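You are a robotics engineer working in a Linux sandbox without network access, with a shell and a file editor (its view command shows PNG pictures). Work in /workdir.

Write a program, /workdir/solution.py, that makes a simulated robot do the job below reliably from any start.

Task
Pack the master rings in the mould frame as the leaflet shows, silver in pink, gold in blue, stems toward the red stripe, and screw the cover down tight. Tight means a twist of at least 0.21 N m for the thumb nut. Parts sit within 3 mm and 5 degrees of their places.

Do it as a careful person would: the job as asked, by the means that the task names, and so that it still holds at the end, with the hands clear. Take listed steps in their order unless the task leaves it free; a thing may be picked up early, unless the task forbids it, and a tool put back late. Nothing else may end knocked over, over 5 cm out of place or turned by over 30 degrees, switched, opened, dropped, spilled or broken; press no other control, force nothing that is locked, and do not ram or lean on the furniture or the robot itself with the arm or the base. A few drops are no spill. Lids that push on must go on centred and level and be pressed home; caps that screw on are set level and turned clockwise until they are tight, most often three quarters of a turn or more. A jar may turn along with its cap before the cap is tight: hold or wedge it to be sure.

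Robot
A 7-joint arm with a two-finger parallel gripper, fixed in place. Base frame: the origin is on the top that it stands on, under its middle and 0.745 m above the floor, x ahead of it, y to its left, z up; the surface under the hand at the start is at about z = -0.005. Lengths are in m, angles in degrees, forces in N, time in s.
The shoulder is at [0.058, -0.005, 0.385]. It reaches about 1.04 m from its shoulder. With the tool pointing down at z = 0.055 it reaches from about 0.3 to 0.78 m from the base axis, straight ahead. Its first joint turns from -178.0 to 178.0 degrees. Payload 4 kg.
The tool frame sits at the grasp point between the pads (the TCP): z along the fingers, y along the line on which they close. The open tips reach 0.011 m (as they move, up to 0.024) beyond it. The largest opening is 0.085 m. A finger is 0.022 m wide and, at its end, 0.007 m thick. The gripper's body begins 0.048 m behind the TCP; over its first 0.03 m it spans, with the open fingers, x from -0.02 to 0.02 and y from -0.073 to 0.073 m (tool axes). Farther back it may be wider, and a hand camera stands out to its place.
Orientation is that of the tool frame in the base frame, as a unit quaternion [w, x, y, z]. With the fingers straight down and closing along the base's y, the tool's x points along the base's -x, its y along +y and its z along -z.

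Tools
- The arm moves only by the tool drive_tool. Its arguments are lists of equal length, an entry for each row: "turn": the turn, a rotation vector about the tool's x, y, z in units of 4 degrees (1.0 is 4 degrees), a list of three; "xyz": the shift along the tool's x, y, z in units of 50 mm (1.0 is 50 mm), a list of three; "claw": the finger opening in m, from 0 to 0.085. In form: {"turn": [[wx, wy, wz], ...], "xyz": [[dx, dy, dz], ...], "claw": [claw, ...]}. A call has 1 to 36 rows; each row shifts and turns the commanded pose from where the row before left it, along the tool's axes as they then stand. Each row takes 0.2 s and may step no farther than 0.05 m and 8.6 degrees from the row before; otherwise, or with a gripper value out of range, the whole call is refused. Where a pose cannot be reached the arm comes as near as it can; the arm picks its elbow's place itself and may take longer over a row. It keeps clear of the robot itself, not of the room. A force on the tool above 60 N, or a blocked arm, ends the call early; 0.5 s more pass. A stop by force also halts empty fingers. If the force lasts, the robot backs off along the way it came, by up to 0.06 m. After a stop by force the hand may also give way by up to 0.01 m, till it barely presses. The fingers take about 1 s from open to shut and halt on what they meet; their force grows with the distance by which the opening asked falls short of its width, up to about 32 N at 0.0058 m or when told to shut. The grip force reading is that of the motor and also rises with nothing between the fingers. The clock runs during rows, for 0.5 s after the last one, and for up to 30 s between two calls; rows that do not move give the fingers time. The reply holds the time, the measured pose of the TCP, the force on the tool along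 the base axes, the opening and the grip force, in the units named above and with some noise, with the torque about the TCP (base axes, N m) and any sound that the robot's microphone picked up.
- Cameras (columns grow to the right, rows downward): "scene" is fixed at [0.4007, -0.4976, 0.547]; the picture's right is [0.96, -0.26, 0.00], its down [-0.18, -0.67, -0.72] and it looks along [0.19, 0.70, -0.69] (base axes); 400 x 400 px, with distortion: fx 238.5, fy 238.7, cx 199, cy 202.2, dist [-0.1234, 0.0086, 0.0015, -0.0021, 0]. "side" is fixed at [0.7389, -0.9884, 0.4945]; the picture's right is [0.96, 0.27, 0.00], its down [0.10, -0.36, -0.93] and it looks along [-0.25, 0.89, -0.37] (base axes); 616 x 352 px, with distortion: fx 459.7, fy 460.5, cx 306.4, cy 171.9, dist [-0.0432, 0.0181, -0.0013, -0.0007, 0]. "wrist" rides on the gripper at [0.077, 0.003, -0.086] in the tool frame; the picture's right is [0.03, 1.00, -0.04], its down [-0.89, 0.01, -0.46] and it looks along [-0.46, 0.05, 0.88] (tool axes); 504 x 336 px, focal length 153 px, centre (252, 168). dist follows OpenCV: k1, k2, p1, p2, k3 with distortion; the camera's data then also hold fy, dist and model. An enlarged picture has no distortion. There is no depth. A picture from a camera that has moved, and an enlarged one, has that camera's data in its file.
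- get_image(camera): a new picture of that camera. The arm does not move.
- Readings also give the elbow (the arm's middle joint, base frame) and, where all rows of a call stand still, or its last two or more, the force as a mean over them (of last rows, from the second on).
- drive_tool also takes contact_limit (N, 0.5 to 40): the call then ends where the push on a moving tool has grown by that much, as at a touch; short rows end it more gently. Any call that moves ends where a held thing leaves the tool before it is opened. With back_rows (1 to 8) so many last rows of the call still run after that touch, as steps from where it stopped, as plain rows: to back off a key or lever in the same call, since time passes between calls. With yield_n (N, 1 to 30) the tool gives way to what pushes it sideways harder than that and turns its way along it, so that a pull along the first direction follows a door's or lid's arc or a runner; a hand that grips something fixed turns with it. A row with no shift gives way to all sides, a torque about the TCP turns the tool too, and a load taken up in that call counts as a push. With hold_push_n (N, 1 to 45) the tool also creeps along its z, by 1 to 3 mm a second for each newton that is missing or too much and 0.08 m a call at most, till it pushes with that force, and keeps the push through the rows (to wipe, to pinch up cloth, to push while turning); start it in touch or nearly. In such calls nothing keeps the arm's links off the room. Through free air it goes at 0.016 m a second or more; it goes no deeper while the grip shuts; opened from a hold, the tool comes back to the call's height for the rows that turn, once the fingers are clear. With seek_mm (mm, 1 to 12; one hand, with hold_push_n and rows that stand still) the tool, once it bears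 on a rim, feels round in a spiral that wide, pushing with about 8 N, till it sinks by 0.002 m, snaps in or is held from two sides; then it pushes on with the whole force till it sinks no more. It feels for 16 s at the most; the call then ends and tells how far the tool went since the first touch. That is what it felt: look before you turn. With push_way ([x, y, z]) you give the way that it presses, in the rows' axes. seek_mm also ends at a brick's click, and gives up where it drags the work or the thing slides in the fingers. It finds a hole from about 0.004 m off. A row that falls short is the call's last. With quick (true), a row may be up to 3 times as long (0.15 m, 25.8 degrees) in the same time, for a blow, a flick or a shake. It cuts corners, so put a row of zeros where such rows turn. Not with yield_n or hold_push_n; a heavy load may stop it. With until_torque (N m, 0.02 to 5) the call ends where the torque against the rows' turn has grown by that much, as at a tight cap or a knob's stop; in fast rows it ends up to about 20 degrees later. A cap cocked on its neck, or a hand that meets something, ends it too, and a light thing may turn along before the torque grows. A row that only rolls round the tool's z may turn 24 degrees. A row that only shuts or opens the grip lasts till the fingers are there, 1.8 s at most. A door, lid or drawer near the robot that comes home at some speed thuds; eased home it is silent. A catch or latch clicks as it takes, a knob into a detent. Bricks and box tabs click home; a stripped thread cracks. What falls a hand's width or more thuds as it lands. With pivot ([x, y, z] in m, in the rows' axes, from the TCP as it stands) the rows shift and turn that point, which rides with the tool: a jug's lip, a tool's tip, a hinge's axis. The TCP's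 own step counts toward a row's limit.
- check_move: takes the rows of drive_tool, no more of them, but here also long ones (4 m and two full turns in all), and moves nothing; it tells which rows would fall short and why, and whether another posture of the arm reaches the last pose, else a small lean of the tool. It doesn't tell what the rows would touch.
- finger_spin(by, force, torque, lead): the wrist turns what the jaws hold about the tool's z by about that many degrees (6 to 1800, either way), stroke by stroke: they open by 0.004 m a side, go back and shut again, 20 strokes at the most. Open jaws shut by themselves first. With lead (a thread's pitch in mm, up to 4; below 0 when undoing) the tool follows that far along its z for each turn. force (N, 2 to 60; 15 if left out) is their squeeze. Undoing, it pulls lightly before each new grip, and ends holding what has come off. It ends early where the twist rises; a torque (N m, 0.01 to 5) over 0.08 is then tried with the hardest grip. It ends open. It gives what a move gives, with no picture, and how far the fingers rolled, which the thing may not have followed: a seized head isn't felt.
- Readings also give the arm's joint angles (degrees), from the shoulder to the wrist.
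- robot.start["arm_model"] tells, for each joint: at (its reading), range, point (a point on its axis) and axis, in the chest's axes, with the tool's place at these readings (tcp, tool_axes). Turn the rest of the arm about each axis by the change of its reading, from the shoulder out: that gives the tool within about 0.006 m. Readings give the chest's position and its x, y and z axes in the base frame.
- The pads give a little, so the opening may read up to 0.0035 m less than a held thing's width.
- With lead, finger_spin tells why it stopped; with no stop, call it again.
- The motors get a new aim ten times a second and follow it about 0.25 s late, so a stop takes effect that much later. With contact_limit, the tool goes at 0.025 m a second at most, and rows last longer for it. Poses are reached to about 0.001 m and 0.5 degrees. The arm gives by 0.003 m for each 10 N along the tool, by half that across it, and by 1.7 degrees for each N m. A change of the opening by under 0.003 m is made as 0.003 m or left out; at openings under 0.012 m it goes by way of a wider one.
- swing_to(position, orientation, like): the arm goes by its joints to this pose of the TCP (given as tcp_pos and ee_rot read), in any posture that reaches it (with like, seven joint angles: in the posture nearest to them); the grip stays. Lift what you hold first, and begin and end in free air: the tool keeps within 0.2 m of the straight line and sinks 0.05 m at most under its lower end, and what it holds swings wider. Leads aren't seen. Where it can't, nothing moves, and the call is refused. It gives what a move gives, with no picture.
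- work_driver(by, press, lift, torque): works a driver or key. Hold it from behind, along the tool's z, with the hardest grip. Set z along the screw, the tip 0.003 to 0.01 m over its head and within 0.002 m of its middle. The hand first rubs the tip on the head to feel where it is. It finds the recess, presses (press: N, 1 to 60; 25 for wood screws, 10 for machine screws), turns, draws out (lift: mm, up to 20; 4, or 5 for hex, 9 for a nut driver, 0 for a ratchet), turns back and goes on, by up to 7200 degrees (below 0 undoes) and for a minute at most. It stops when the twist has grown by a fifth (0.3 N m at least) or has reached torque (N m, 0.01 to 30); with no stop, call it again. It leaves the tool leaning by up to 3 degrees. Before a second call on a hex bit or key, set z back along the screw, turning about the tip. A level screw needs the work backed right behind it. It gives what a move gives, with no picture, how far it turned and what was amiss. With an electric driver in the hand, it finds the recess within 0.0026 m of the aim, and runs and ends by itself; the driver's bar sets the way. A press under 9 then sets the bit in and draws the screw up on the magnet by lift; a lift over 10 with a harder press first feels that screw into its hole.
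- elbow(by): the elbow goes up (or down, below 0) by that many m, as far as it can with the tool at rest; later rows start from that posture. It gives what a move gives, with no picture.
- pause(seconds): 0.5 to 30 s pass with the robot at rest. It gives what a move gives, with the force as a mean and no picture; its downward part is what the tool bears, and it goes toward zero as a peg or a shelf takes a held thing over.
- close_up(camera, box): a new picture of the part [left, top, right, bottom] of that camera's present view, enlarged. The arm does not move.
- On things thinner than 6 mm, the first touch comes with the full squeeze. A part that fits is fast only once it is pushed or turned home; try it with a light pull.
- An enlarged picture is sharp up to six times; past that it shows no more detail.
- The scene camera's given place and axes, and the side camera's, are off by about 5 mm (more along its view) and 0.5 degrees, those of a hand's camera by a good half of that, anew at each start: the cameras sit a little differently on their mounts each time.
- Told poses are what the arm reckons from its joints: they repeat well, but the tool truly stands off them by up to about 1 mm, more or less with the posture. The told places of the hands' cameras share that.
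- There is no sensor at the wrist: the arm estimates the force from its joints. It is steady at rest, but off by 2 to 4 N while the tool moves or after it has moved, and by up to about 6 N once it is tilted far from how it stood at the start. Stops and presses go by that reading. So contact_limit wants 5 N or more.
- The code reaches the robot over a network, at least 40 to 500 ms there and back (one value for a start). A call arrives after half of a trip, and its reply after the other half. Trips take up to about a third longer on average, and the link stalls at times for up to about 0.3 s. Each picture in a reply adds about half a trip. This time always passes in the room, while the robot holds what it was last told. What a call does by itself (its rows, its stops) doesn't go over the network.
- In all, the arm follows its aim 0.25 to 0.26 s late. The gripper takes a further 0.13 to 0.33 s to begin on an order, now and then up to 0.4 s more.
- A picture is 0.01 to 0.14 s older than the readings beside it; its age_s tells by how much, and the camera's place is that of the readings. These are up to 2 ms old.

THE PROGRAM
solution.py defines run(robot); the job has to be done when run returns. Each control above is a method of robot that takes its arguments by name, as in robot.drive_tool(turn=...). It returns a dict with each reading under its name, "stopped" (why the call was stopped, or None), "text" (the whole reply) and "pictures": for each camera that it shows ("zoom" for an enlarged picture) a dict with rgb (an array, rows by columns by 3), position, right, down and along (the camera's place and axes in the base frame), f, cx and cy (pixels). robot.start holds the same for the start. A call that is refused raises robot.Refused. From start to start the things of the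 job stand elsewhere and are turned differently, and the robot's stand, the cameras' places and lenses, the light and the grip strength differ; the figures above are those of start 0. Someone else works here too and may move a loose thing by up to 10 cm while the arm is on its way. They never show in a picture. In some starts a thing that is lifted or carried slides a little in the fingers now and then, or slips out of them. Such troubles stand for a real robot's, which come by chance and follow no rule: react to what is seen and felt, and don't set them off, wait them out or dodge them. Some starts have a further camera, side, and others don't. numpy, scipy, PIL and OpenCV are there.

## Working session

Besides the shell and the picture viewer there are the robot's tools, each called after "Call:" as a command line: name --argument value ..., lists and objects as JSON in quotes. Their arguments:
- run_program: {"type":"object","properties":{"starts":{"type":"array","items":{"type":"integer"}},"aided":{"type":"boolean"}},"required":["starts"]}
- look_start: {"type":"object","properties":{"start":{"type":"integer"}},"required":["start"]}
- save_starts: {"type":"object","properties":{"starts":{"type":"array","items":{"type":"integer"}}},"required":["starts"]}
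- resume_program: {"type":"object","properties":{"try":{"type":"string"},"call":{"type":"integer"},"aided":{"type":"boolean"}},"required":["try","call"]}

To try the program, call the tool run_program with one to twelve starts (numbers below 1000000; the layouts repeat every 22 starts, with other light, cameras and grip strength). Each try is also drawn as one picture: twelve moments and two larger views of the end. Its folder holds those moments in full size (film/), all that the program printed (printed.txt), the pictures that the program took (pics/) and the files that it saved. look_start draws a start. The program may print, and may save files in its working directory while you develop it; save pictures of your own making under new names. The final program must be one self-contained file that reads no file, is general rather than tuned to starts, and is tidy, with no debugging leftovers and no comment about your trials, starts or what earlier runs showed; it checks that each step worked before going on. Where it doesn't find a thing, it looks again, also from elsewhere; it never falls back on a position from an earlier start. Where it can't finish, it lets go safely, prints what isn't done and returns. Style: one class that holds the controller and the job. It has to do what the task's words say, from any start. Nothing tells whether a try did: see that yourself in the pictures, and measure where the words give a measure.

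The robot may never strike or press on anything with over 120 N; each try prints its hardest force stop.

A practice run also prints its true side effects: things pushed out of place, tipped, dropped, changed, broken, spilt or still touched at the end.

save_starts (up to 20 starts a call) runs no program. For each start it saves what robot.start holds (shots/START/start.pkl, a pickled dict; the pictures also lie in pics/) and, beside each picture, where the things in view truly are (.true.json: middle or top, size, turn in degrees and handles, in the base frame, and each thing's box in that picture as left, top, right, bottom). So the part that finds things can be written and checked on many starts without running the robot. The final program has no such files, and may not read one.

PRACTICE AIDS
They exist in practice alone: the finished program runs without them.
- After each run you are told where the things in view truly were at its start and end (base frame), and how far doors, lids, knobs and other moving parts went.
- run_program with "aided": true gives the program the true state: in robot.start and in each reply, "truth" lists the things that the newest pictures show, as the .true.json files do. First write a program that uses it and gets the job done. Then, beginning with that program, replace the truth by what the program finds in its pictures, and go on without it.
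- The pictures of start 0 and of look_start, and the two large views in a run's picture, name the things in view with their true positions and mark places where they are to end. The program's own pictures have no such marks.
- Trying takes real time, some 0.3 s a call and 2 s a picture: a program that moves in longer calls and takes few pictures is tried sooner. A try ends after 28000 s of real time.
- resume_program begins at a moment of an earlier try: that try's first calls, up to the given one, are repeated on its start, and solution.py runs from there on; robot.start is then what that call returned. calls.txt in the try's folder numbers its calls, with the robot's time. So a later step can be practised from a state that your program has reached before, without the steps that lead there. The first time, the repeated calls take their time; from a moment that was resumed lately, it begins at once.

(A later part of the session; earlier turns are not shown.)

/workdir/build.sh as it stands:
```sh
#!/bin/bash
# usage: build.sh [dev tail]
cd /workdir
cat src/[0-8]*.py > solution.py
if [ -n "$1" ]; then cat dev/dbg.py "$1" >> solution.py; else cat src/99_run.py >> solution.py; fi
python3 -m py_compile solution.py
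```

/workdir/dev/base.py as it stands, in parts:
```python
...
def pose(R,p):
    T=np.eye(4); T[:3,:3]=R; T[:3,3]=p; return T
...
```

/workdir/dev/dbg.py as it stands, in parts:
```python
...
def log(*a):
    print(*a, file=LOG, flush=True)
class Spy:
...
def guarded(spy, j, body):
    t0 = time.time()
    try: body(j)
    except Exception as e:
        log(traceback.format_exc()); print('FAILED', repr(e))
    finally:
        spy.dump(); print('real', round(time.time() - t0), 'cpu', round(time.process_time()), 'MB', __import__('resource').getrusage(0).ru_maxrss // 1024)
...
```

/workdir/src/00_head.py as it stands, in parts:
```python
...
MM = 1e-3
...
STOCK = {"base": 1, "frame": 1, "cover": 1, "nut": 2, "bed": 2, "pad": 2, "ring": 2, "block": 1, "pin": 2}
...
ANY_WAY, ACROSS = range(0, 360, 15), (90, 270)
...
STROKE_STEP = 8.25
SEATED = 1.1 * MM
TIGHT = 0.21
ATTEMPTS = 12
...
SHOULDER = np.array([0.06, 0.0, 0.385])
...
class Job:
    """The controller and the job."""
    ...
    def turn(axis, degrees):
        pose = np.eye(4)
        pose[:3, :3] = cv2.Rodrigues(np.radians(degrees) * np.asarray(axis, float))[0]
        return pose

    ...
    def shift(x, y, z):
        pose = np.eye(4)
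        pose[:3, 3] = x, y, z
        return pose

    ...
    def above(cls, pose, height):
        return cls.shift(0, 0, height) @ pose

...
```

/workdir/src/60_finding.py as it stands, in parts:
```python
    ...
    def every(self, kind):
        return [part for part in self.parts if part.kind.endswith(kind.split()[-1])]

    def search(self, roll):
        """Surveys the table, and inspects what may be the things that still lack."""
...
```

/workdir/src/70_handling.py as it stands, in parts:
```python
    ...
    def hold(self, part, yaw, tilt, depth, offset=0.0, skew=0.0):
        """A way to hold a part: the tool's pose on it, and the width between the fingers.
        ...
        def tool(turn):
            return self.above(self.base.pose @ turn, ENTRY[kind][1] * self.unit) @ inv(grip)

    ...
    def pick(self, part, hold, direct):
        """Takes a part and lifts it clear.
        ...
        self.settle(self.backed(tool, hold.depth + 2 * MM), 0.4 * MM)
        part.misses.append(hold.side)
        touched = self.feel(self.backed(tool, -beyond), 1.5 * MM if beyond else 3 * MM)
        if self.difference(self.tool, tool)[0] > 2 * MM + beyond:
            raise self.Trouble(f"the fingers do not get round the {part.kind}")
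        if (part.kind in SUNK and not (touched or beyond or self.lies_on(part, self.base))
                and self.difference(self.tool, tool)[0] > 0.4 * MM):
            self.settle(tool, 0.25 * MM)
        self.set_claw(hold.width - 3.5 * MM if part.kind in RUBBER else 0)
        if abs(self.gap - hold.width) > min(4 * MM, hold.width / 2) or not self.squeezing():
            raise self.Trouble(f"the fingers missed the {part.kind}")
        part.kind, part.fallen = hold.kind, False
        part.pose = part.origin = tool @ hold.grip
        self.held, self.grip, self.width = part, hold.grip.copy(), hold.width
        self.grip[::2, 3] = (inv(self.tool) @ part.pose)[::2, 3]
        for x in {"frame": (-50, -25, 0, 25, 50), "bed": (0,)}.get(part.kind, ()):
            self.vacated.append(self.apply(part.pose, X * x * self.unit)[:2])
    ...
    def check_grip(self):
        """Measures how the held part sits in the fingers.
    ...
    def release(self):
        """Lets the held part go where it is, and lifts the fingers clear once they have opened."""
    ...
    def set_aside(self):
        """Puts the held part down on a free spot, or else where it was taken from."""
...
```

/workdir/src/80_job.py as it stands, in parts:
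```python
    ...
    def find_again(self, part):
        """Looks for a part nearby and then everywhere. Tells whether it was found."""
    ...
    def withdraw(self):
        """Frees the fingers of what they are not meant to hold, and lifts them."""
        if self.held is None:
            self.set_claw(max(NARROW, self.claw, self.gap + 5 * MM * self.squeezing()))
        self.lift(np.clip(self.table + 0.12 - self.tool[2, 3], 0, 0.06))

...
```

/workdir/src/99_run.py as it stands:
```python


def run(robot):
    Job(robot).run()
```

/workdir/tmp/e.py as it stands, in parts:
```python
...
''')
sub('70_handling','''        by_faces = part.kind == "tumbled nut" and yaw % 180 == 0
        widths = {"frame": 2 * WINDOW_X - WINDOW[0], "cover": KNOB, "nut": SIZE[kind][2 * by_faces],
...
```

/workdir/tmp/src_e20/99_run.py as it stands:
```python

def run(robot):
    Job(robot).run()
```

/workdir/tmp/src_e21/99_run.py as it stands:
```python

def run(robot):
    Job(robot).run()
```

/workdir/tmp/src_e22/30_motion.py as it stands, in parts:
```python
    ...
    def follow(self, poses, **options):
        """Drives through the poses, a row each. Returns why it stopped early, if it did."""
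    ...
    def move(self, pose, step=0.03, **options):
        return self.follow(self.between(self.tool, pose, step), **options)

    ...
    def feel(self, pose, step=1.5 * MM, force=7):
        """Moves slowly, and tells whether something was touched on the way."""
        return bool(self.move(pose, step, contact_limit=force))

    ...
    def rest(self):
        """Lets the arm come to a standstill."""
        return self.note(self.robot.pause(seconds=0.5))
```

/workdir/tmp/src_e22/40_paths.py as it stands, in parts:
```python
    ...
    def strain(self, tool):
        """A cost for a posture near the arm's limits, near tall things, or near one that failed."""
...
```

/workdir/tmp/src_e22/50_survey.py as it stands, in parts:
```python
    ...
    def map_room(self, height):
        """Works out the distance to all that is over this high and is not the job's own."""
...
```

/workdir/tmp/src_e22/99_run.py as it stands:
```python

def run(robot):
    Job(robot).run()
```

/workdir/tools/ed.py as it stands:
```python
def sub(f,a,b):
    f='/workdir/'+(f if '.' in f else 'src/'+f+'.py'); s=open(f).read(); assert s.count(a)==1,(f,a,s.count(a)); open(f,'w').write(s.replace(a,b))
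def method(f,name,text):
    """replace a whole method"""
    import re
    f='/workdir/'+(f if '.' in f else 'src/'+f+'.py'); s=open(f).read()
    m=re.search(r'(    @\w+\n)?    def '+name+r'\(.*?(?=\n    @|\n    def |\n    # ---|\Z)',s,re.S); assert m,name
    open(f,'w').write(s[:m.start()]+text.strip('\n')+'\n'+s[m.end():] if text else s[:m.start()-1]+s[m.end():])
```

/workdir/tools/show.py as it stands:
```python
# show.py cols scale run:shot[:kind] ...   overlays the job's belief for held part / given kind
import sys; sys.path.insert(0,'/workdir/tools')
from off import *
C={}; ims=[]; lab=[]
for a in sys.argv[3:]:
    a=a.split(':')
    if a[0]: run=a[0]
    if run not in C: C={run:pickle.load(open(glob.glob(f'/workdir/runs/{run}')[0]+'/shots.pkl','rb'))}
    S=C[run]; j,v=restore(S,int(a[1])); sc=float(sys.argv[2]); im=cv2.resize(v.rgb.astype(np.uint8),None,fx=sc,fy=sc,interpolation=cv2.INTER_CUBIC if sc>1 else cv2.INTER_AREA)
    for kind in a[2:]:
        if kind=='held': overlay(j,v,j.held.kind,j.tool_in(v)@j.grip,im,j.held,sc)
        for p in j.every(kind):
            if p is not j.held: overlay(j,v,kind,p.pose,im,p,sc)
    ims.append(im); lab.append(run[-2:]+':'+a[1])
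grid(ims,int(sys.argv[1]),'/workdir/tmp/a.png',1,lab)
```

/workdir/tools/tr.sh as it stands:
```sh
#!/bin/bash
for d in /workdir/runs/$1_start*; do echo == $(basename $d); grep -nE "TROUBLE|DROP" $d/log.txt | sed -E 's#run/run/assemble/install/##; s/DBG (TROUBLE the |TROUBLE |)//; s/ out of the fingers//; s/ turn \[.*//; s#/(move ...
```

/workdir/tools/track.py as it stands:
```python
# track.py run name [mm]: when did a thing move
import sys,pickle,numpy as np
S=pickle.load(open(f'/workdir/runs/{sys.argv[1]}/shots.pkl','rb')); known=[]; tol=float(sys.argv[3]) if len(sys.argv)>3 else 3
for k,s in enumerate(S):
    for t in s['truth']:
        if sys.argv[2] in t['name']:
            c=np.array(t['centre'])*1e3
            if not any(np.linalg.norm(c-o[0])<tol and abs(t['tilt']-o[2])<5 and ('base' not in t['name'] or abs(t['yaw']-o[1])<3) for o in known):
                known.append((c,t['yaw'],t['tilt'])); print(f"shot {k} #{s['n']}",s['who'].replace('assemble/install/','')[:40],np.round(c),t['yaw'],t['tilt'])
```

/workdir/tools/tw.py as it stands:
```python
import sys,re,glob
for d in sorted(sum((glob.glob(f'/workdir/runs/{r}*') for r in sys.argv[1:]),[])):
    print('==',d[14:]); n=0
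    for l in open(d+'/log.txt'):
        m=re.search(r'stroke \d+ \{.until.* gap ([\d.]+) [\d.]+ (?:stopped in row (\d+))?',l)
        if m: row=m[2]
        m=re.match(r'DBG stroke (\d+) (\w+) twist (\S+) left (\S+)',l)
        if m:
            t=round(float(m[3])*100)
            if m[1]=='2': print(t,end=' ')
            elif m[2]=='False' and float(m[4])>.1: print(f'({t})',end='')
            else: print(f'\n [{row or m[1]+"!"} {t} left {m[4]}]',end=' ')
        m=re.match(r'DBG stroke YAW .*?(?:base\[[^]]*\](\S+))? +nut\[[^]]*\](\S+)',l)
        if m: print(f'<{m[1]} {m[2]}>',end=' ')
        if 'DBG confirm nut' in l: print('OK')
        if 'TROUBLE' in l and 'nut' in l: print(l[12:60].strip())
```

Call:
run_program --starts '[117,118,119,120,121,122]' --aided true

```text
start 117: the program ran to its end; ended at 1943 s after 1089 calls; force stops 0; side effects: none; picture: runs/073_start117/film.png
truly, at the start (base frame, m): mould clamp base middle [0.427, 0.146, 0.02], turned -100.0 degrees; double mould frame middle [0.239, 0.135, 0.003], turned 1.0 degrees; cover plate middle [0.656, 0.11, 0.006], turned -19.0 degrees; guide pin middle [0.601, 0.242, 0.016], turned 153.0 degrees; rubber bed middle [0.034, 0.448, -0.001], turned 88.0 degrees; master ring middle [0.417, 0.374, 0.017], turned 5.0 degrees; rubber pad middle [0.062, 0.302, 0.009], turned -3.0 degrees; guide pin middle [0.639, 0.248, 0.016], turned 175.0 degrees; rubber bed middle [0.134, 0.393, -0.001], turned -95.0 degrees; master ring middle [0.355, 0.371, 0.017], turned -4.0 degrees; rubber pad middle [0.729, 0.42, 0.009], turned 10.0 degrees; thumb nut middle [0.816, 0.234, 0.001], turned 92.0 degrees; thumb nut middle [0.536, 0.334, 0.001], turned -88.0 degrees; leaflet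 middle [0.429, 0.536, 0.133], turned 4.0 degrees; ring rest middle [0.386, 0.386, 0.006], turned 5.0 degrees; wooden block middle [0.062, 0.302, 0.0], turned -3.0 degrees
truly, at the end (base frame, m): mould clamp base middle [0.427, 0.146, 0.02], turned -100.0 degrees; double mould frame middle [0.427, 0.146, 0.016], turned 80.0 degrees; cover plate middle [0.428, 0.146, 0.038], turned 80.0 degrees; guide pin middle [0.462, 0.14, 0.018], turned 170.0 degrees; rubber bed middle [0.433, 0.176, 0.013], turned -101.0 degrees; master ring middle [0.43, 0.176, 0.015], turned -100.0 degrees; rubber pad middle [0.434, 0.177, 0.021], turned 80.0 degrees; guide pin middle [0.392, 0.153, 0.018], turned -161.0 degrees; rubber bed middle [0.422, 0.116, 0.013], turned -101.0 degrees; master ring middle [0.42, 0.116, 0.015], turned -101.0 degrees; rubber pad middle [0.422, 0.116, 0.021], turned -101.0 degrees; thumb nut middle [0.44, 0.219, 0.037], turned 162.0 degrees; thumb nut middle [0.413, 0.074, 0.037], turned -50.0 degrees; pin block middle [0.661, 0.252, 0.001], turned 9.0 degrees; ring rest middle [0.387, 0.386, 0.006], turned 5.0 degrees; leaflet middle [0.429, 0.536, 0.133], turned 4.0 degrees
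The mould is packed, and both nuts are tight.
real 2098 cpu 167 MB 519

start 118: the program ran to its end; ended at 2262 s after 1389 calls; force stops 0; side effects: none; picture: runs/073_start118/film.png
truly, at the start (base frame, m): mould clamp base middle [0.481, 0.182, 0.021], turned -17.0 degrees; double mould frame middle [0.219, 0.084, 0.004], turned 47.0 degrees; cover plate middle [0.748, 0.125, 0.007], turned 73.0 degrees; rubber bed middle [0.068, 0.272, 0.0], turned -131.0 degrees; master ring middle [0.606, 0.255, 0.019], turned 6.0 degrees; rubber pad middle [0.216, 0.25, 0.009], turned -11.0 degrees; rubber bed middle [0.01, 0.363, 0.0], turned -104.0 degrees; master ring middle [0.671, 0.262, 0.019], turned 9.0 degrees; rubber pad middle [0.858, 0.353, 0.009], turned 24.0 degrees; thumb nut middle [0.742, 0.279, 0.002], turned -68.0 degrees; thumb nut middle [0.5, 0.062, 0.002], turned -154.0 degrees
truly, at the end (base frame, m): mould clamp base middle [0.481, 0.182, 0.021], turned -17.0 degrees; double mould frame middle [0.481, 0.182, 0.017], turned 163.0 degrees; cover plate middle [0.481, 0.181, 0.038], turned -17.0 degrees; guide pin middle [0.47, 0.147, 0.019], turned -15.0 degrees; rubber bed middle [0.451, 0.191, 0.013], turned -18.0 degrees; master ring middle [0.451, 0.189, 0.016], turned -16.0 degrees; rubber pad middle [0.452, 0.19, 0.022], turned -17.0 degrees; guide pin middle [0.491, 0.216, 0.019], turned -8.0 degrees; rubber bed middle [0.509, 0.172, 0.013], turned -17.0 degrees; master ring middle [0.509, 0.171, 0.016], turned -16.0 degrees; rubber pad middle [0.51, 0.172, 0.022], turned -17.0 degrees; thumb nut middle [0.411, 0.203, 0.037], turned -90.0 degrees; thumb nut middle [0.551, 0.161, 0.037], turned 168.0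 degrees; pin block middle [0.4, 0.319, 0.002], turned 1.0 degrees; wooden block middle [0.217, 0.25, 0.0], turned -10.0 degrees; ring rest middle [0.637, 0.273, 0.007], turned 6.0 degrees
The mould is packed, and both nuts are tight.
real 2452 cpu 216 MB 519

start 119: the program ran to its end; ended at 2204 s after 1565 calls; force stops 0; side effects: none; picture: runs/073_start119/film.png
truly, at the start (base frame, m): mould clamp base middle [0.325, 0.03, 0.022], turned -38.0 degrees; double mould frame middle [0.226, 0.25, 0.005], turned -12.0 degrees; cover plate middle [0.295, -0.161, 0.009], turned -46.0 degrees; guide pin middle [0.432, -0.072, 0.019], turned 51.0 degrees; rubber bed middle [0.324, 0.498, 0.002], turned -166.0 degrees; master ring middle [0.406, 0.096, 0.02], turned -52.0 degrees; rubber pad middle [0.014, 0.313, 0.01], turned -27.0 degrees; guide pin middle [0.448, -0.106, 0.019], turned 26.0 degrees; rubber bed middle [0.174, -0.069, 0.002], turned 48.0 degrees; master ring middle [0.37, 0.151, 0.02], turned -57.0 degrees; rubber pad middle [0.646, -0.112, 0.01], turned -39.0 degrees; thumb nut middle [0.579, -0.035, 0.003], turned -21.0 degrees; thumb nut middle [0.589, -0.209, 0.003], turned -45.0 degrees; scrap tray middle [0.624, -0.363, 0.008], turned -31.0 degrees; pin block middle [0.458, -0.128, 0.004], turned -66.0 degrees; wind guard middle [0.708, -0.528, 0.065], turned -30.0 degrees
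truly, at the end (base frame, m): mould clamp base middle [0.325, 0.03, 0.022], turned -38.0 degrees; double mould frame middle [0.325, 0.031, 0.018], turned -38.0 degrees; cover plate middle [0.295, -0.161, 0.009], turned -46.0 degrees; guide pin middle [0.347, 0.059, 0.021], turned 53.0 degrees; rubber bed middle [0.294, 0.532, 0.03], turned -29.0 degrees; master ring middle [0.406, 0.096, 0.02], turned -52.0 degrees; rubber pad middle [0.014, 0.313, 0.01], turned -27.0 degrees; guide pin middle [0.303, 0.003, 0.021], turned 22.0 degrees; rubber bed middle [0.174, -0.069, 0.002], turned 48.0 degrees; master ring middle [0.37, 0.151, 0.02], turned -57.0 degrees; rubber pad middle [0.646, -0.112, 0.01], turned -39.0 degrees; thumb nut middle [0.579, -0.035, 0.003], turned -21.0 degrees; thumb nut middle [0.589, -0.209, 0.003], turned -45.0 degrees; ring rest middle [0.399, 0.132, 0.009], turned -57.0 degrees; talc jar middle [0.202, 0.662, 0.046], turned -18.0 degrees
Not done: the bed cannot be taken the right way; not in place: pink bed, blue bed, silver ring, gold ring, pink pad, blue pad, cover, nut, nut.
real 1691 cpu 413 MB 660

start 120: the program ran to its end; ended at 2054 s after 1122 calls; force stops 0; side effects: none; picture: runs/073_start120/film.png
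truly, at the start (base frame, m): mould clamp base middle [0.517, -0.132, 0.019], turned -45.0 degrees; double mould frame middle [0.668, -0.314, 0.002], turned 146.0 degrees; cover plate middle [0.38, 0.037, 0.006], turned 139.0 degrees; guide pin middle [0.622, -0.026, 0.015], turned 161.0 degrees; rubber bed middle [0.269, -0.111, -0.001], turned -83.0 degrees; master ring middle [0.762, -0.263, 0.016], turned 131.0 degrees; rubber pad middle [0.311, 0.16, 0.008], turned -65.0 degrees; guide pin middle [0.593, -0.002, 0.015], turned 48.0 degrees; rubber bed middle [0.484, 0.272, -0.001], turned -100.0 degrees; master ring middle [0.724, -0.219, 0.016], turned 132.0 degrees; rubber pad middle [0.892, -0.271, 0.008], turned -66.0 degrees; thumb nut middle [0.772, -0.206, 0.0], turned -146.0 degrees; thumb nut middle [0.648, -0.165, 0.0], turned 155.0 degrees; talc jar middle [0.381, 0.385, 0.043], turned -91.0 degrees; wooden block middle [0.311, 0.16, -0.001], turned -65.0 degrees
truly, at the end (base frame, m): mould clamp base middle [0.517, -0.132, 0.019], turned -45.0 degrees; double mould frame middle [0.518, -0.132, 0.015], turned -45.0 degrees; cover plate middle [0.518, -0.132, 0.036], turned -45.0 degrees; guide pin middle [0.493, -0.157, 0.017], turned -105.0 degrees; rubber bed middle [0.496, -0.111, 0.011], turned -45.0 degrees; master ring middle [0.495, -0.112, 0.014], turned -44.0 degrees; rubber pad middle [0.497, -0.11, 0.02], turned -45.0 degrees; guide pin middle [0.542, -0.107, 0.017], turned 165.0 degrees; rubber bed middle [0.54, -0.153, 0.011], turned -45.0 degrees; master ring middle [0.539, -0.154, 0.014], turned -44.0 degrees; rubber pad middle [0.539, -0.153, 0.02], turned 135.0 degrees; thumb nut middle [0.465, -0.081, 0.035], turned 94.0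 degrees; thumb nut middle [0.568, -0.182, 0.035], turned 36.0 degrees; pin block middle [0.575, 0.012, 0.0], turned 141.0 degrees; wooden block middle [0.311, 0.16, -0.001], turned -65.0 degrees; leaflet middle [0.714, 0.087, 0.135], turned -42.0 degrees
The mould is packed, and both nuts are tight.
real 2334 cpu 178 MB 519

start 121: the program ran to its end; ended at 3372 s after 1918 calls; force stops 0; side effects: none; picture: runs/073_start121/film.png
truly, at the start (base frame, m): mould clamp base middle [0.491, 0.157, 0.022], turned -17.0 degrees; double mould frame middle [0.263, 0.15, 0.004], turned -6.0 degrees; cover plate middle [0.523, -0.019, 0.008], turned -25.0 degrees; guide pin middle [0.649, 0.252, 0.018], turned -174.0 degrees; rubber bed middle [0.14, 0.451, 0.001], turned -124.0 degrees; master ring middle [0.429, 0.286, 0.017], turned -5.0 degrees; rubber pad middle [0.202, 0.267, 0.011], turned 19.0 degrees; guide pin middle [0.684, 0.263, 0.018], turned -42.0 degrees; rubber bed middle [0.024, 0.366, 0.001], turned -174.0 degrees; master ring middle [0.488, 0.272, 0.017], turned -12.0 degrees; rubber pad middle [0.735, 0.135, 0.011], turned 12.0 degrees; thumb nut middle [0.481, 0.355, 0.003], turned -177.0 degrees; thumb nut middle [0.712, 0.263, 0.018], turned -162.0 degrees; talc jar middle [0.051, 0.545, 0.044], turned 23.0 degrees; leaflet middle [0.478, 0.48, 0.125], turned -2.0 degrees; wooden block middle [0.202, 0.267, 0.002], turned 19.0 degrees
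truly, at the end (base frame, m): mould clamp base middle [0.491, 0.157, 0.022], turned -17.0 degrees; double mould frame middle [0.492, 0.157, 0.017], turned -17.0 degrees; cover plate middle [0.492, 0.158, 0.039], turned 163.0 degrees; guide pin middle [0.502, 0.191, 0.02], turned -135.0 degrees; rubber bed middle [0.462, 0.166, 0.014], turned -17.0 degrees; master ring middle [0.462, 0.164, 0.017], turned -18.0 degrees; rubber pad middle [0.463, 0.166, 0.023], turned -17.0 degrees; guide pin middle [0.481, 0.123, 0.02], turned -16.0 degrees; rubber bed middle [0.521, 0.149, 0.014], turned -17.0 degrees; master ring middle [0.521, 0.147, 0.017], turned -16.0 degrees; rubber pad middle [0.521, 0.149, 0.023], turned -17.0 degrees; thumb nut middle [0.561, 0.137, 0.038], turned -41.0 degrees; thumb nut middle [0.422, 0.178, 0.038], turned 82.0 degrees; ring rest middle [0.458, 0.29, 0.007], turned -12.0 degrees; wooden block middle [0.735, 0.135, 0.002], turned 12.0 degrees; pin block middle [0.706, 0.27, 0.003], turned 18.0 degrees
The mould is packed, and both nuts are tight.
real 3285 cpu 367 MB 519

start 122: the program ran to its end; ended at 2258 s after 1328 calls; force stops 0; side effects: none; picture: runs/073_start122/film.png
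truly, at the start (base frame, m): mould clamp base middle [0.453, 0.162, 0.02], turned 164.0 degrees; double mould frame middle [0.673, 0.048, 0.003], turned 38.0 degrees; cover plate middle [0.191, 0.131, 0.007], turned 6.0 degrees; guide pin middle [0.618, 0.193, 0.017], turned -176.0 degrees; rubber bed middle [-0.015, 0.263, 0.0], turned -38.0 degrees; master ring middle [0.435, 0.323, 0.018], turned 33.0 degrees; rubber pad middle [0.093, 0.298, 0.008], turned -22.0 degrees; guide pin middle [0.655, 0.2, 0.017], turned 67.0 degrees; rubber bed middle [0.188, 0.426, 0.0], turned -168.0 degrees; master ring middle [0.387, 0.292, 0.018], turned 33.0 degrees; rubber pad middle [0.855, 0.332, 0.008], turned -20.0 degrees; thumb nut middle [0.708, 0.353, 0.001], turned 10.0 degrees; thumb nut middle [0.535, 0.306, 0.001], turned 87.0 degrees; leaflet middle [0.458, 0.51, 0.122], turned -1.0 degrees; ring rest middle [0.404, 0.319, 0.007], turned 33.0 degrees; wooden block middle [0.093, 0.298, 0.0], turned -22.0 degrees
truly, at the end (base frame, m): mould clamp base middle [0.453, 0.161, 0.02], turned 164.0 degrees; double mould frame middle [0.454, 0.162, 0.016], turned -16.0 degrees; cover plate middle [0.453, 0.161, 0.037], turned -16.0 degrees; guide pin middle [0.463, 0.195, 0.018], turned -148.0 degrees; rubber bed middle [0.483, 0.153, 0.013], turned 164.0 degrees; master ring middle [0.484, 0.155, 0.015], turned 162.0 degrees; rubber pad middle [0.483, 0.154, 0.021], turned -16.0 degrees; guide pin middle [0.444, 0.128, 0.018], turned 72.0 degrees; rubber bed middle [0.425, 0.169, 0.013], turned 164.0 degrees; master ring middle [0.425, 0.171, 0.015], turned 165.0 degrees; rubber pad middle [0.425, 0.17, 0.021], turned 164.0 degrees; thumb nut middle [0.523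, 0.141, 0.036], turned -138.0 degrees; thumb nut middle [0.384, 0.182, 0.036], turned 30.0 degrees; pin block middle [0.677, 0.205, 0.002], turned 11.0 degrees; ring rest middle [0.405, 0.319, 0.007], turned 33.0 degrees
The mould is packed, and both nuts are tight.
real 2576 cpu 210 MB 518
```

```bash
cd /workdir && export OMP_NUM_THREADS=1; tools/tr.sh 073 | cut -c1-90; python tools/tw.py 073 | sed 's/([-0-9]*)//g' | cut -c1-120 | grep -v '^$' | awk '/==/{print} /OK/{print n+1, $0; n=0; next} /\[/{n++}'; python tools/track.py 073_start119 'rubber bed' | tail; grep -E 'DBG (choose_hold|measure|close_in) (upturned )?bed|TROUBLE' runs/073_start119/log.txt | cut -c1-140 | head -30
```

```text
== 073_start117

== 073_start118

524:bed slipped pick/lift
656:bed slipped place/close_in/face/try_travel +840
== 073_start119

509:bed slipped pick/lift
565:bed slipped place/close_in/face/try_travel +626
683:bed slipped pick/lift
738:bed slipped place/close_in/face/try_travel/swing
803:bed slipped pick/lift
1351:bed cannot be taken the right way fetch
== 073_start120

== 073_start121

454:frame is not where it was pick/close_in
587:frame cannot be taken the right way fetch +688
737:frame slipped set_aside/settle
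843:bed slipped place/close_in/face/try_travel
971:bed slipped place/settle
1052:bed slipped pick/lift
1309:pad slipped pick/lift
1563:nut slipped place/close_in/face/try_travel
1668:nut slipped pick/lift
1732:nut slipped place/close_in/face/try_travel/swing
1931:base is not where it was place/close_in
== 073_start122

502:bed slipped place/close_in/face/try_travel/swing
856:ring slipped place/close_in/face/try_travel/swing
1058:pad slipped place/close_in/try_travel
== 073_start117
2  [11 -1 left 0.00] 7 40 29 7 11 35 OK
2  [2 6 left 0.00] 35 21 7 27 22 7 OK
== 073_start118
2  [33! 16 left 0.00] 1 43 30 9 20 31 OK
4  [4 1 left 0.00] 6 46 25 9 16 35 OK
== 073_start119
== 073_start120
1  [18 -13 left 0.50] 26 52 43 36 2 41 OK
3  [2 -6 left 0.08] 33 16 14 48 35 11 OK
== 073_start121
3  [3 -30 left 0.00] 29 47 36 26 45 47 OK
4  [3 -29 left 0.66] 25 29 48 42 13 44 OK
== 073_start122
3  [4 -8 left 0.61] 9 38 33 17 50 37 OK
2  [3 -20 left -0.00] 3 31 29 29 7 57 OK
shot 0 #8 assemble/take_stock/search/survey/sweep/ [174. -69.   2.] 48.0 0
shot 118 #422 find_again/inspect/sight/look [321. 501.   2.] -166.0 0
shot 124 #454 place/check_grip/look [321. 501.  36.] -166.0 0
shot 125 #463 find_again/inspect/sight/look [321. 527.   2.] -172.0 0
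shot 131 #500 place/check_grip/look [321. 526.  35.] -172.0 0
shot 132 #509 find_again/inspect/sight/look [297. 536.   2.] -167.0 0
shot 144 #581 place/check_grip/look [297. 536.  36.] -168.0 1
shot 145 #591 find_again/inspect/sight/look [243.  -7.  10.] -154.0 166
shot 154 #640 find_again/inspect/sight/look [246.  -7.  10.] -149.0 164
shot 162 #695 fetch/find_again/inspect/sight/look [294. 532.  30.] -29.0 90
DBG measure bed [324.7 497.2   7.6] -166.4 True TRUE [ 0.5 -0.9  0. ] yaw 0.4 tilt 0/0 cpu 0.0
DBG measure bed [174.  -69.7   6.1] 47.7 True TRUE [0.5 0.5 1.5] yaw 0.3 tilt 0/0 cpu 0.0
DBG choose_hold bed yaw -90 tilt 5 direct True side (90, 15) cpu 0.7
DBG measure bed [324.5 497.7   7.4] -166.4 True TRUE [ 0.4 -0.4  0.3] yaw 0.4 tilt 0/0 cpu 0.0
DBG close_in bed [324.5 497.8   7.4] -166.4 TRUE [ 0.5 -0.3  0.3] yaw 0.4 tilt 0/0 cpu 0.4
DBG TROUBLE the bed slipped out of the fingers run/run/assemble/install/fetch/pick/lift/move/follow/note
DBG measure bed [321.7 500.7   7.5] -165.7 True TRUE [ 0.6 -0.5  0.1] yaw -0.3 tilt 0/0 cpu 0.0
DBG choose_hold bed yaw -90 tilt 5 direct True side (90, 8) cpu 0.6
DBG measure bed [321.8 500.8   7.1] -165.8 True TRUE [ 0.7 -0.4  0.5] yaw -0.2 tilt 0/0 cpu 0.0
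DBG close_in bed [321.9 500.8   7.1] -165.8 TRUE [ 0.8 -0.4  0.5] yaw -0.2 tilt 0/0 cpu 0.2
DBG TROUBLE the bed slipped out of the fingers run/run/assemble/install/place/close_in/face/try_travel/follow/note
DBG measure bed [321.8 527.3   7.8] -172.1 True TRUE [ 0.8  0.2 -0.2] yaw 0.1 tilt 0/0 cpu 0.0
DBG choose_hold bed yaw 90 tilt -10 direct True side (90, 15) cpu 0.7
DBG measure bed [321.6 527.1   7.3] -172.1 True TRUE [0.6 0.  0.3] yaw 0.1 tilt 0/0 cpu 0.0
DBG close_in bed [321.6 527.    7.3] -172.1 TRUE [ 0.6 -0.1  0.3] yaw 0.1 tilt 0/0 cpu 0.3
DBG TROUBLE the bed slipped out of the fingers run/run/assemble/install/place/close_in/face/try_travel/follow/note
DBG measure bed [296.9 535.9   7.3] -167.4 True TRUE [-0.1 -0.1  0.3] yaw 0.4 tilt 0/0 cpu 0.0
DBG choose_hold bed yaw 90 tilt -5 direct True side (90, 15) cpu 0.6
DBG measure bed [297.  535.6   7.5] -167.3 True TRUE [-0.1 -0.4  0.1] yaw 0.3 tilt 0/0 cpu 0.0
DBG close_in bed [297.2 535.6   7.5] -167.3 TRUE [ 0.1 -0.4  0.1] yaw 0.3 tilt 0/0 cpu 0.3
DBG TROUBLE the bed slipped out of the fingers run/run/assemble/install/fetch/pick/lift/move/follow/note
DBG measure bed [297.5 536.8   7.8] -168.2 True TRUE [ 0.4 -0.3 -0.1] yaw 0.2 tilt 0/0 cpu 0.0
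DBG choose_hold bed yaw 90 tilt -10 direct True side (90, 8) cpu 0.6
DBG measure bed [297.2 536.5   7.4] -168.2 True TRUE [ 0.1 -0.6  0.2] yaw 0.2 tilt 0/0 cpu 0.0
DBG close_in bed [297.2 536.4   7.4] -168.2 TRUE [ 0.1 -0.7  0.2] yaw 0.2 tilt 0/0 cpu 1.0
DBG TROUBLE the bed slipped out of the fingers run/run/assemble/install/place/close_in/face/try_travel/swing/note
DBG measure upturned bed [241.9  -8.1  15. ] 26.0 True TRUE [ 0.4 -0.1  0.4] yaw 0.0 tilt 166/14 cpu 0.0
DBG choose_hold upturned bed yaw -90 tilt -30 direct False side (90, -15) cpu 0.1
DBG measure upturned bed [242.2  -8.3  15. ] 26.0 True TRUE [0.2 0.3 0.4] yaw 0.0 tilt 166/14 cpu 0.0
DBG close_in upturned bed [242.3  -8.5  15. ] 26.0 TRUE [0.2 0.4 0.4] yaw 0.0 tilt 166/14 cpu 0.2
```

```bash
cd /workdir && export OMP_NUM_THREADS=1; grep -nE 'DBG (choose_hold|measure|find_again) (upturned )?bed|TROUBLE' runs/073_start119/log.txt | cut -c1-140 | sed -n '22,45p'; awk '/^#660 /,/^#696 /' runs/073_start119/log.txt | sed 's/assemble.install.//; s/ M \[[^]]*\]//' | cut -c1-150 | tail -16; python tools/show.py 3 1 073_start119:144 :162 :163
```

```text
712:DBG find_again bed True [297.5 536.8   7.8] -168.2 cpu 1.0
713:DBG choose_hold bed yaw 90 tilt -10 direct True side (90, 8) cpu 0.6
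725:DBG measure bed [297.2 536.5   7.4] -168.2 True TRUE [ 0.1 -0.6  0.2] yaw 0.2 tilt 0/0 cpu 0.0
738:DBG TROUBLE the bed slipped out of the fingers run/run/assemble/install/place/close_in/face/try_travel/swing/note
782:DBG measure upturned bed [241.9  -8.1  15. ] 26.0 True TRUE [ 0.4 -0.1  0.4] yaw 0.0 tilt 166/14 cpu 0.0
783:DBG find_again upturned bed True [241.9  -8.1  15. ] 26.0 cpu 5.5
784:DBG choose_hold upturned bed yaw -90 tilt -30 direct False side (90, -15) cpu 0.1
795:DBG measure upturned bed [242.2  -8.3  15. ] 26.0 True TRUE [0.2 0.3 0.4] yaw 0.0 tilt 166/14 cpu 0.0
803:DBG TROUBLE the bed slipped out of the fingers run/run/assemble/install/fetch/pick/lift/move/follow/note
842:DBG measure upturned bed [245.6  -7.9  15.9] 31.4 True TRUE [-0.6  0.  -0.3] yaw -0.4 tilt 164/15 cpu 0.0
843:DBG find_again upturned bed True [245.6  -7.9  15.9] 31.4 cpu 2.3
844:DBG choose_hold upturned bed yaw -90 tilt -25 direct False side (90, -15) cpu 0.1
856:DBG measure upturned bed [245.5  -8.2  15.1] 31.5 True TRUE [-0.3  0.3  0.4] yaw -0.5 tilt 164/15 cpu 0.0
945:DBG measure bed [320.4 528.6  24.3] 121.4 False TRUE [ 4.8 25.7 -2. ] yaw -150.4 tilt 90/71 cpu 0.0
1350:DBG find_again bed False [297.2 535.6  30.3] 150.0 cpu 119.5
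1351:DBG TROUBLE the bed cannot be taken the right way run/run/assemble/install/fetch
1500:DBG measure bed [319.5 530.1  22.8] 119.7 False TRUE [ 3.1 25.3 -1.8] yaw -148.7 tilt 90/68 cpu 0.0
1867:DBG find_again bed False [297.2 535.6  30.3] 150.0 cpu 99.9
#682 t1091.9 fetch/set_aside/travel/try_travel/swing 0  [283.5 511.8 405. ] q [ 69  14  -4 131 -24 -32  16] F [2.0, -3.3, -1.3] gap 43.7 16.8 
#683 t1093.0 fetch/set_aside/travel/try_travel/swing/rest 0 {'seconds': 0.5} [283.8 511.7 404.5] q [ 69  14  -4 131 -24 -32  16] F [2.0, -3.2, -1.3] g
#684 t1095.9 fetch/set_aside/travel/try_travel 12  [283.8 511.9  90.1] q [ 70  73  -4 130 -11 -88  -1] F [-0.6, -1.4, -0.6] gap 43.7 17.0 
#685 t1097.3 fetch/set_aside/settle 4  [283.2 511.7  64.7] q [ 70  77  -3 127 -11 -89  -1] F [0.8, -0.5, 0.5] gap 43.7 17.0 
#686 t1098.8 fetch/set_aside/feel 5 {'contact_limit': 7} [283.2 511.3  50. ] q [ 69  79  -3 126 -10 -90  -2] F [0.4, -2.3, 1.2] gap 43.7 17.2 
#687 t1100.2 fetch/set_aside/release/set_claw 2  [283.2 511.4  50.2] q [ 69  79  -3 126 -10 -90  -2] F [0.3, -2.7, 0.7] gap 48.3 0.1 
#688 t1101.7 fetch/set_aside/release/lift 5  [283.1 511.2  86.1] q [ 70  73  -3 130 -10 -88  -2] F [0.5, -2.2, -3.0] gap 48.3 0.1 
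#689 t1103.1 fetch/find_again/inspect/face/try_travel 3  [283.4 511.1 138.1] q [ 70  64  -3 134 -11 -83  -1] F [-0.2, -0.5, -1.5] gap 48.3 0.0 
#690 t1105.6 fetch/find_again/inspect/face/try_travel/swing 0  [284.5 540.4  90.1] q [ 67  58  -3 122  -8 -48   1] F [-1.0, -3.4, 0.1] gap 48.3 0.0 
#691 t1108.1 fetch/find_again/inspect/face/try_travel/swing 0  [283.7 543.2  88.9] q [ 67  51  -2 111  -6 -14   2] F [-0.2, -1.4, -0.7] gap 48.3 0.0 
#692 t1110.7 fetch/find_again/inspect/face/try_travel/swing 0  [291.1 511.9 135.1] q [66 44  0 99  0 22  0] F [-0.6, -2.2, -0.4] gap 48.3 0.1 
#693 t1111.7 fetch/find_again/inspect/face/try_travel/swing/rest 0 {'seconds': 0.5} [291.  511.8 134.6] q [66 44  0 99  0 22  0] F [-0.6, -2.3, -0.2] 
#694 t1112.9 fetch/find_again/inspect/face/try_travel 3  [290.6 511.4 103.5] q [ 65  48  -1 100   0  18   1] F [-0.2, -1.7, 3.0] gap 48.3 0.0 
#695 shot 162 fetch/find_again/inspect/sight/look
DBG sight bed pink r0.050 NONE TRUE [ 1.   4.7 28.2] yaw -179.0 tilt 90/0 cpu 0.3
#696 t1114.3 fetch/find_again/inspect/face/try_travel 2  [290.5 511.4 103.5] q [ 65  48  -1 100   0  18   1] F [0.2, -1.7, 2.7] gap 48.3 0.0 
```

View /workdir/tmp/a.png

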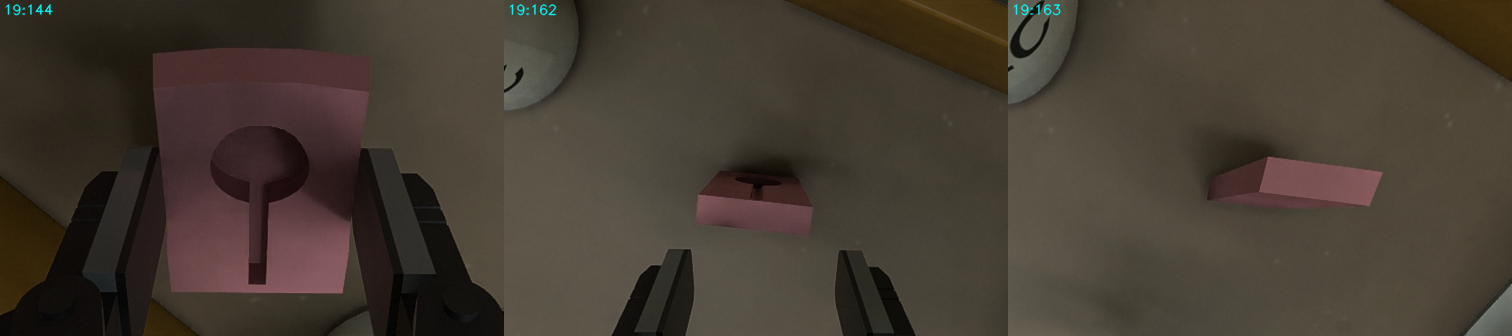

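```bash
cd /workdir && cat > tools/slips.py <<'E'
import glob,re,numpy as np,collections,sys
rows=[]
for d in sorted(glob.glob('/workdir/runs/0[4-9]*')):
    try: L=open(d+'/log.txt').read()
    except: continue
    if 'DROP' in L or '#1 ' not in L[:300]: continue
    cur=None; hold=None; R=[]
    for l in L.splitlines():
        m=re.match(r'DBG choose_hold (.*) yaw (\S+) tilt (\S+) direct (\w+)(?: side (.*) cpu)?',l)
        if m: hold=m
        t=re.match(r'#\d+ t([\d.]+) (\S+) .* gap ([\d.]+) ([\d.]+)',l)
        if t:
            if t[2].endswith('pick/lift') and hold:
                off=re.search(r', (-?\d+)',hold[5] or ''); cur=dict(run=d[14:],kind=hold[1],tilt=float(hold[3]),direct=hold[4],off=off and int(off[1]),gap=prev[0],F=prev[1],t0=prev[2],slip=False); R.append(cur)
            if cur and 'dt' not in cur and 'release' in t[2]: cur['dt']=float(t[1])-cur['t0']
            prev=float(t[3]),float(t[4]),float(t[1])
        if 'TROUBLE' in l and 'slipped' in l and cur: cur['slip']=True; cur['dt']=prev[2]-cur['t0']
    rows+=R
    if len(R)>=8 and len(sys.argv)>1: print(d[14:],''.join((r['kind'].split()[-1][0] if 'pad' not in r['kind'] else 'd').upper() if r['slip'] else (r['kind'].split()[-1][0] if 'pad' not in r['kind'] else 'd') for r in R),round(R[0]['F']))
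def tab(rs,key):
    g=collections.defaultdict(list)
    for r in rs: g[key(r)].append(r['slip'])
    print({k:f'{sum(v)}/{len(v)}' for k,v in sorted(g.items(),key=lambda x:str(x[0]))})
tab(rows,lambda r:r['kind'])
B=[r for r in rows if r['kind']=='bed']
tab(B,lambda r:r['direct']); tab(B,lambda r:r['off']); tab(B,lambda r:int(r['F']//4*4)); tab(B,lambda r:int(abs(r['tilt'])//10*10))
print(sorted(round(r['dt']) for r in rows if r['slip']))
E
python tools/slips.py v
```

```text
051_start66 ppfBbRrrdddcnn 35
051_start71 ppfbbrrddcnn 35
051_start72 ppfbBbbrrddcnn 21
051_start73 ppFfBBbbRrrDDdddcnn 36
051_start76 ppfbbrRRRRRRRR 26
051_start77 ppfbBbBrRRR 36
060_start100 ppfbbrrdddcnn 36
060_start101 ppfBBBBBBBbbrrdddcnn 40
060_start89 ppfbbrrddcnn 20
060_start90 ppfBBbrrdddcnn 27
060_start98 ppfbbrrdddcnn 35
060_start99 ppfBBbbbbbbbbbbbbbbbbbbbbbbbbbbBbbb 39
063_start102 ppfbbrrdddcnn 25
063_start91 ppfbbrrdDdcnn 39
063_start92 ppfBbbrrdddcnn 36
063_start96 ppFfBBbrrddDdcnn 27
063_start97 ppfBbbrrDddcnn 35
070_start111 ppfbBbrrddcnn 44
070_start112 ppfbbbrrdddcnn 21
070_start113 ppfBbbrrddcnn 45
070_start114 ppfbbrrrrdddcnn 21
070_start115 ppfbbrrddcnn 28
070_start116 ppfbBbRrrrddcnn 31
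073_start117 ppfbbrrdddcnn 28
073_start118 ppfBbBbbBbrrdddcnn 34
073_start119 ppfBBBBBBb 34
073_start120 ppfbbrrdddcnn 40
073_start121 ppffffffFfBBBbrrDddcNnNNnnnnn 44
073_start122 ppfBbbbrRrrDddcnn 36
{'bed': '36/90', 'cover': '0/28', 'frame': '3/42', 'nut': '2/59', 'pad': '7/71', 'pin': '0/60', 'ring': '16/72', 'tumbled nut': '1/2', 'upturned bed': '3/36', 'upturned nut': '0/2'}
{'False': '3/7', 'True': '33/83'}
{-15: '8/30', -8: '2/6', 0: '2/5', 15: '14/27', 8: '4/5', None: '6/17'}
{12: '1/4', 16: '1/2', 4: '8/32', 8: '26/52'}
{0: '20/67', 10: '11/14', 20: '3/5', 30: '0/2', 40: '2/2'}
[1, 1, 1, 1, 1, 1, 1, 1, 1, 1, 2, 2, 2, 2, 2, 2, 2, 2, 2, 2, 2, 2, 2, 2, 2, 2, 2, 2, 2, 4, 4, 4, 4, 5, 5, 5, 6, 6, 7, 7, 7, 7, 8, 8, 9, 9, 9, 9, 10, 11, 12, 14, 15, 16, 16, 17, 18, 20, 23, 30, 32, 34, 38, 41, 50, 50, 55, 82]
```

```bash
cd /workdir && python - <<'E'
import re,glob
for d in ['073_start119','060_start101','073_start118','073_start121','073_start120','070_start115']:
    print('==',d); on=False
    for l in open(f'runs/{d}/log.txt'):
        m=re.match(r'DBG choose_hold (.*) yaw (\S+) tilt (\S+) direct (\w+)(?: side (.*) cpu)?',l)
        if m: h=m
        t=re.match(r'#\d+ t([\d.]+) (\S+) .* gap ([\d.]+) ([\d.]+)(.*)',l)
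        if t:
            if t[2].endswith('pick/lift') and 'bed' in h[1]: on=True; out=[h[3],h[5] or '',prev]
            prev=f'{t[3]}/{float(t[4]):.0f}'
            if on: out.append(prev)
            if on and 'release' in t[2]: on=False; print(*out[:9],'..',out[-2],'ok')
        if on and 'DBG check_grip' in l: out.append('<'+re.sub(r' +',' ',re.search(r'TRUE (.*) yaw',l)[1] if 'TRUE' in l else '')+(re.search(r'tilt \d+',l) or ['     '])[0][4:]+'>')
        if on and 'TROUBLE' in l and 'slipped' in l: on=False; print(*out[:12],'SLIP',len(out))
E
grep -B2 'TROUBLE.*slipped' runs/073_start119/log.txt | grep '^#' | sed 's/.*gap/gap/' | head -4
```

```text
== 073_start119
5 (90, 15) 42.0/10 30.8/0 SLIP 4
5 (90, 8) 42.3/9 41.6/6 <[-0. -0.8 -1. ] 0> 39.2/0 SLIP 6
-10 (90, 15) 42.3/9 41.3/5 <[ 0.1 0.5 -1.4] 0> 39.5/0 SLIP 6
-5 (90, 15) 41.6/10 40.3/0 SLIP 4
-10 (90, 8) 42.0/10 41.6/6 <[-0.7 0.6 -0.9] 1> 41.6/6 41.6/6 39.9/0 SLIP 8
-30 (90, -15) 43.7/17 40.9/0 SLIP 4
-25 (90, -15) 43.7/17 43.7/17 43.7/17 43.7/18 43.7/17 43.7/17 43.7/17 .. 43.7/17 ok
== 060_start101
0 (90, -15) 44.8/8 44.0/5 <[ 2.1 1.2 -1.8] 0> 44.0/5 44.0/5 44.0/5 44.0/5 44.0/5 44.0/5 44.0/6 SLIP 55
-15 (90, -8) 44.8/8 42.8/0 SLIP 4
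-20 (90, -15) 44.8/8 42.8/0 SLIP 4
-15 (90, 0) 44.8/8 42.8/0 SLIP 4
-15 (90, 0) 44.8/7 42.8/0 SLIP 4
-25 (90, 8) 45.6/10 44.0/5 44.0/5 44.0/4 44.0/4 44.0/4 44.0/4 44.0/4 44.0/5 44.0/4 SLIP 17
0 (90, -15) 44.8/7 44.0/4 <[ 3.5 0.1 -1. ] 0> 44.0/4 44.0/5 <[ 2.8 0.4 -1.7] 3> 44.0/4 44.0/4 44.0/6 44.4/5 SLIP 38
-15 (90, -8) 44.8/9 44.0/5 <[ 1.2 1.4 -2.2] 20> 44.0/6 43.5/6 43.5/5 43.5/6 .. 42.8/12 ok
-20 (90, -8) 44.8/9 44.0/5 <[ 0.8 0.5 -0.7] 0> 44.0/6 44.0/5 44.0/5 44.0/5 .. 41.6/10 ok
== 073_start118
-10 (90, -15) 42.3/9 39.6/0 SLIP 4
-5 (90, -8) 42.0/8 41.1/6 <[ 0.3 -0.2 -1.3] 0> 41.1/6 41.1/6 41.1/6 41.1/6 .. 37.5/8 ok
0 (90, 15) 42.3/8 41.7/6 <[-0.7 0. -1. ] 0> 39.6/0 SLIP 6
-10 (90, 15) 43.2/11 43.2/12 43.2/11 43.2/11 43.2/11 43.2/11 43.2/11 .. 43.2/11 ok
55 (90, 15) 43.2/10 43.2/10 43.2/10 43.2/10 43.2/10 43.2/10 43.2/10 .. 43.2/10 ok
0 (90, -15) 42.3/7 41.7/5 <[-0.1 -0.4 -0.9] 0> 39.9/0 SLIP 6
0 (90, -15) 42.3/7 41.7/4 <[-0.1 -0.1 -1.1] 0> 41.7/5 41.7/6 41.7/4 41.7/4 .. 38.4/10 ok
== 073_start121
0 (90, 15) 40.9/10 40.0/6 <[-0.1 0.2 0.4] 0> 39.1/0 SLIP 6
0 (90, -15) 41.2/9 40.3/6 <[ 3.2 0.5 -1.5] 0> 40.3/5 40.3/6 40.3/6 40.3/6 40.3/6 40.3/5 40.3/5 SLIP 29
0 (90, 15) 40.9/12 49.3/0 SLIP 4
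0 (90, -15) 41.2/12 40.3/7 <[-0.4 0.9 -0.6] 0> 40.0/7 40.0/7 40.0/8 40.0/7 .. 39.1/8 ok
== 073_start120
-5 (90, 15) 41.2/11 40.4/7 <[-0.4 -0.5 -0.2] 0> 40.4/7 40.4/6 40.0/6 40.0/6 .. 40.0/6 ok
-5 (90, -15) 40.4/8 39.6/5 <[0.1 0.3 0.7] 0> 39.6/5 39.6/5 39.6/6 39.6/6 .. 39.3/4 ok
== 070_start115
0 (90, -15) 42.1/11 41.6/5 <[-1. 0.2 -0.6] 0> 41.6/5 41.6/5 41.6/5 41.6/5 .. 41.6/5 ok
0 (90, -15) 42.1/8 41.2/5 <[-0.9 -0.2 0.4] 0> 41.2/5 41.2/5 41.2/5 41.2/5 .. 38.9/5 ok
gap 42.0 10.1 
gap 30.8 0.0 stopped in row 4: the held thing left the tool; the commanded pose is 
gap 39.2 0.1 stopped in row 5: the held thing left the tool; the commanded pose is 
gap 39.5 0.0 stopped in row 4: the held thing left the tool; the commanded pose is 
```

```bash
cd /workdir && python - <<'E'
import sys; sys.path.insert(0,'tools')
from ed import *
sub('70_handling','hold.width - 3.5 * MM if','hold.width - SQUASH if')
sub('00_head','SEATED = 1.1 * MM\n','SEATED, SQUASH = 1.1 * MM, 3.5 * MM\n')
E
cat > dev/t_grip.py <<'E'
def lab(j):
    global SQUASH
    for k in list(STOCK):
        if k not in ('base', 'bed'): STOCK[k] = 0
    j.search(0); j.map_room(0.03)
    bed = min(j.every('bed'), key=lambda b: abs(norm(b.pose[:2,3]-SHOULDER[:2]) - .5))
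    S = [(4.5, 3.5), (7.5, 3.5), (7.5, 5.5), (7.5, 60)]; out = {s: [] for s in S}
    for i in range(32):
        s = S[i % 4]; SQUASH = s[1] * MM; rec = ''
        try:
            off = (15, -15, 0, 8)[i // 4 % 4]; tilt = (0, -10)[i // 16]
            hold = min((j.hold(bed, yaw, tilt, s[0] + abs(tilt) / 20, off) for yaw in ACROSS), key=lambda h: j.strain(bed.pose @ h.pose))
            log('LAB', s, off, tilt)
            j.pick(bed, hold, True); rec = f"{(j.gap - hold.width)*1e3:.0f}/{j.reply['finger_force']:.0f}"
            j.check_grip(); T = j.tool.copy()
            for _ in range(3):
                j.move(j.above(T, .03) @ j.turn(Z, 15)); j.follow([j.above(T, .0), T, j.shift(.02, 0, 0) @ T, j.shift(0, .02, 0) @ T, T, T]); j.rest()
            j.feel(j.above(T, -.0345), 4 * MM); j.release(); bed.pose = bed.origin
        except Job.Trouble as e:
            rec += 'SLIP' if 'slipped' in str(e) else '?'
            j.withdraw()
            if j.held: j.set_aside()
            if not j.find_again(bed) or bed.kind != 'bed': out[s].append(rec); break
        out[s].append(rec)
    for s in S: print(s, *out[s])
def run(robot):
    spy = Spy(robot); j = spy.job = Job(spy)
    guarded(spy, j, lab)
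E
./build.sh dev/t_grip.py
```

```text
(no output)
```

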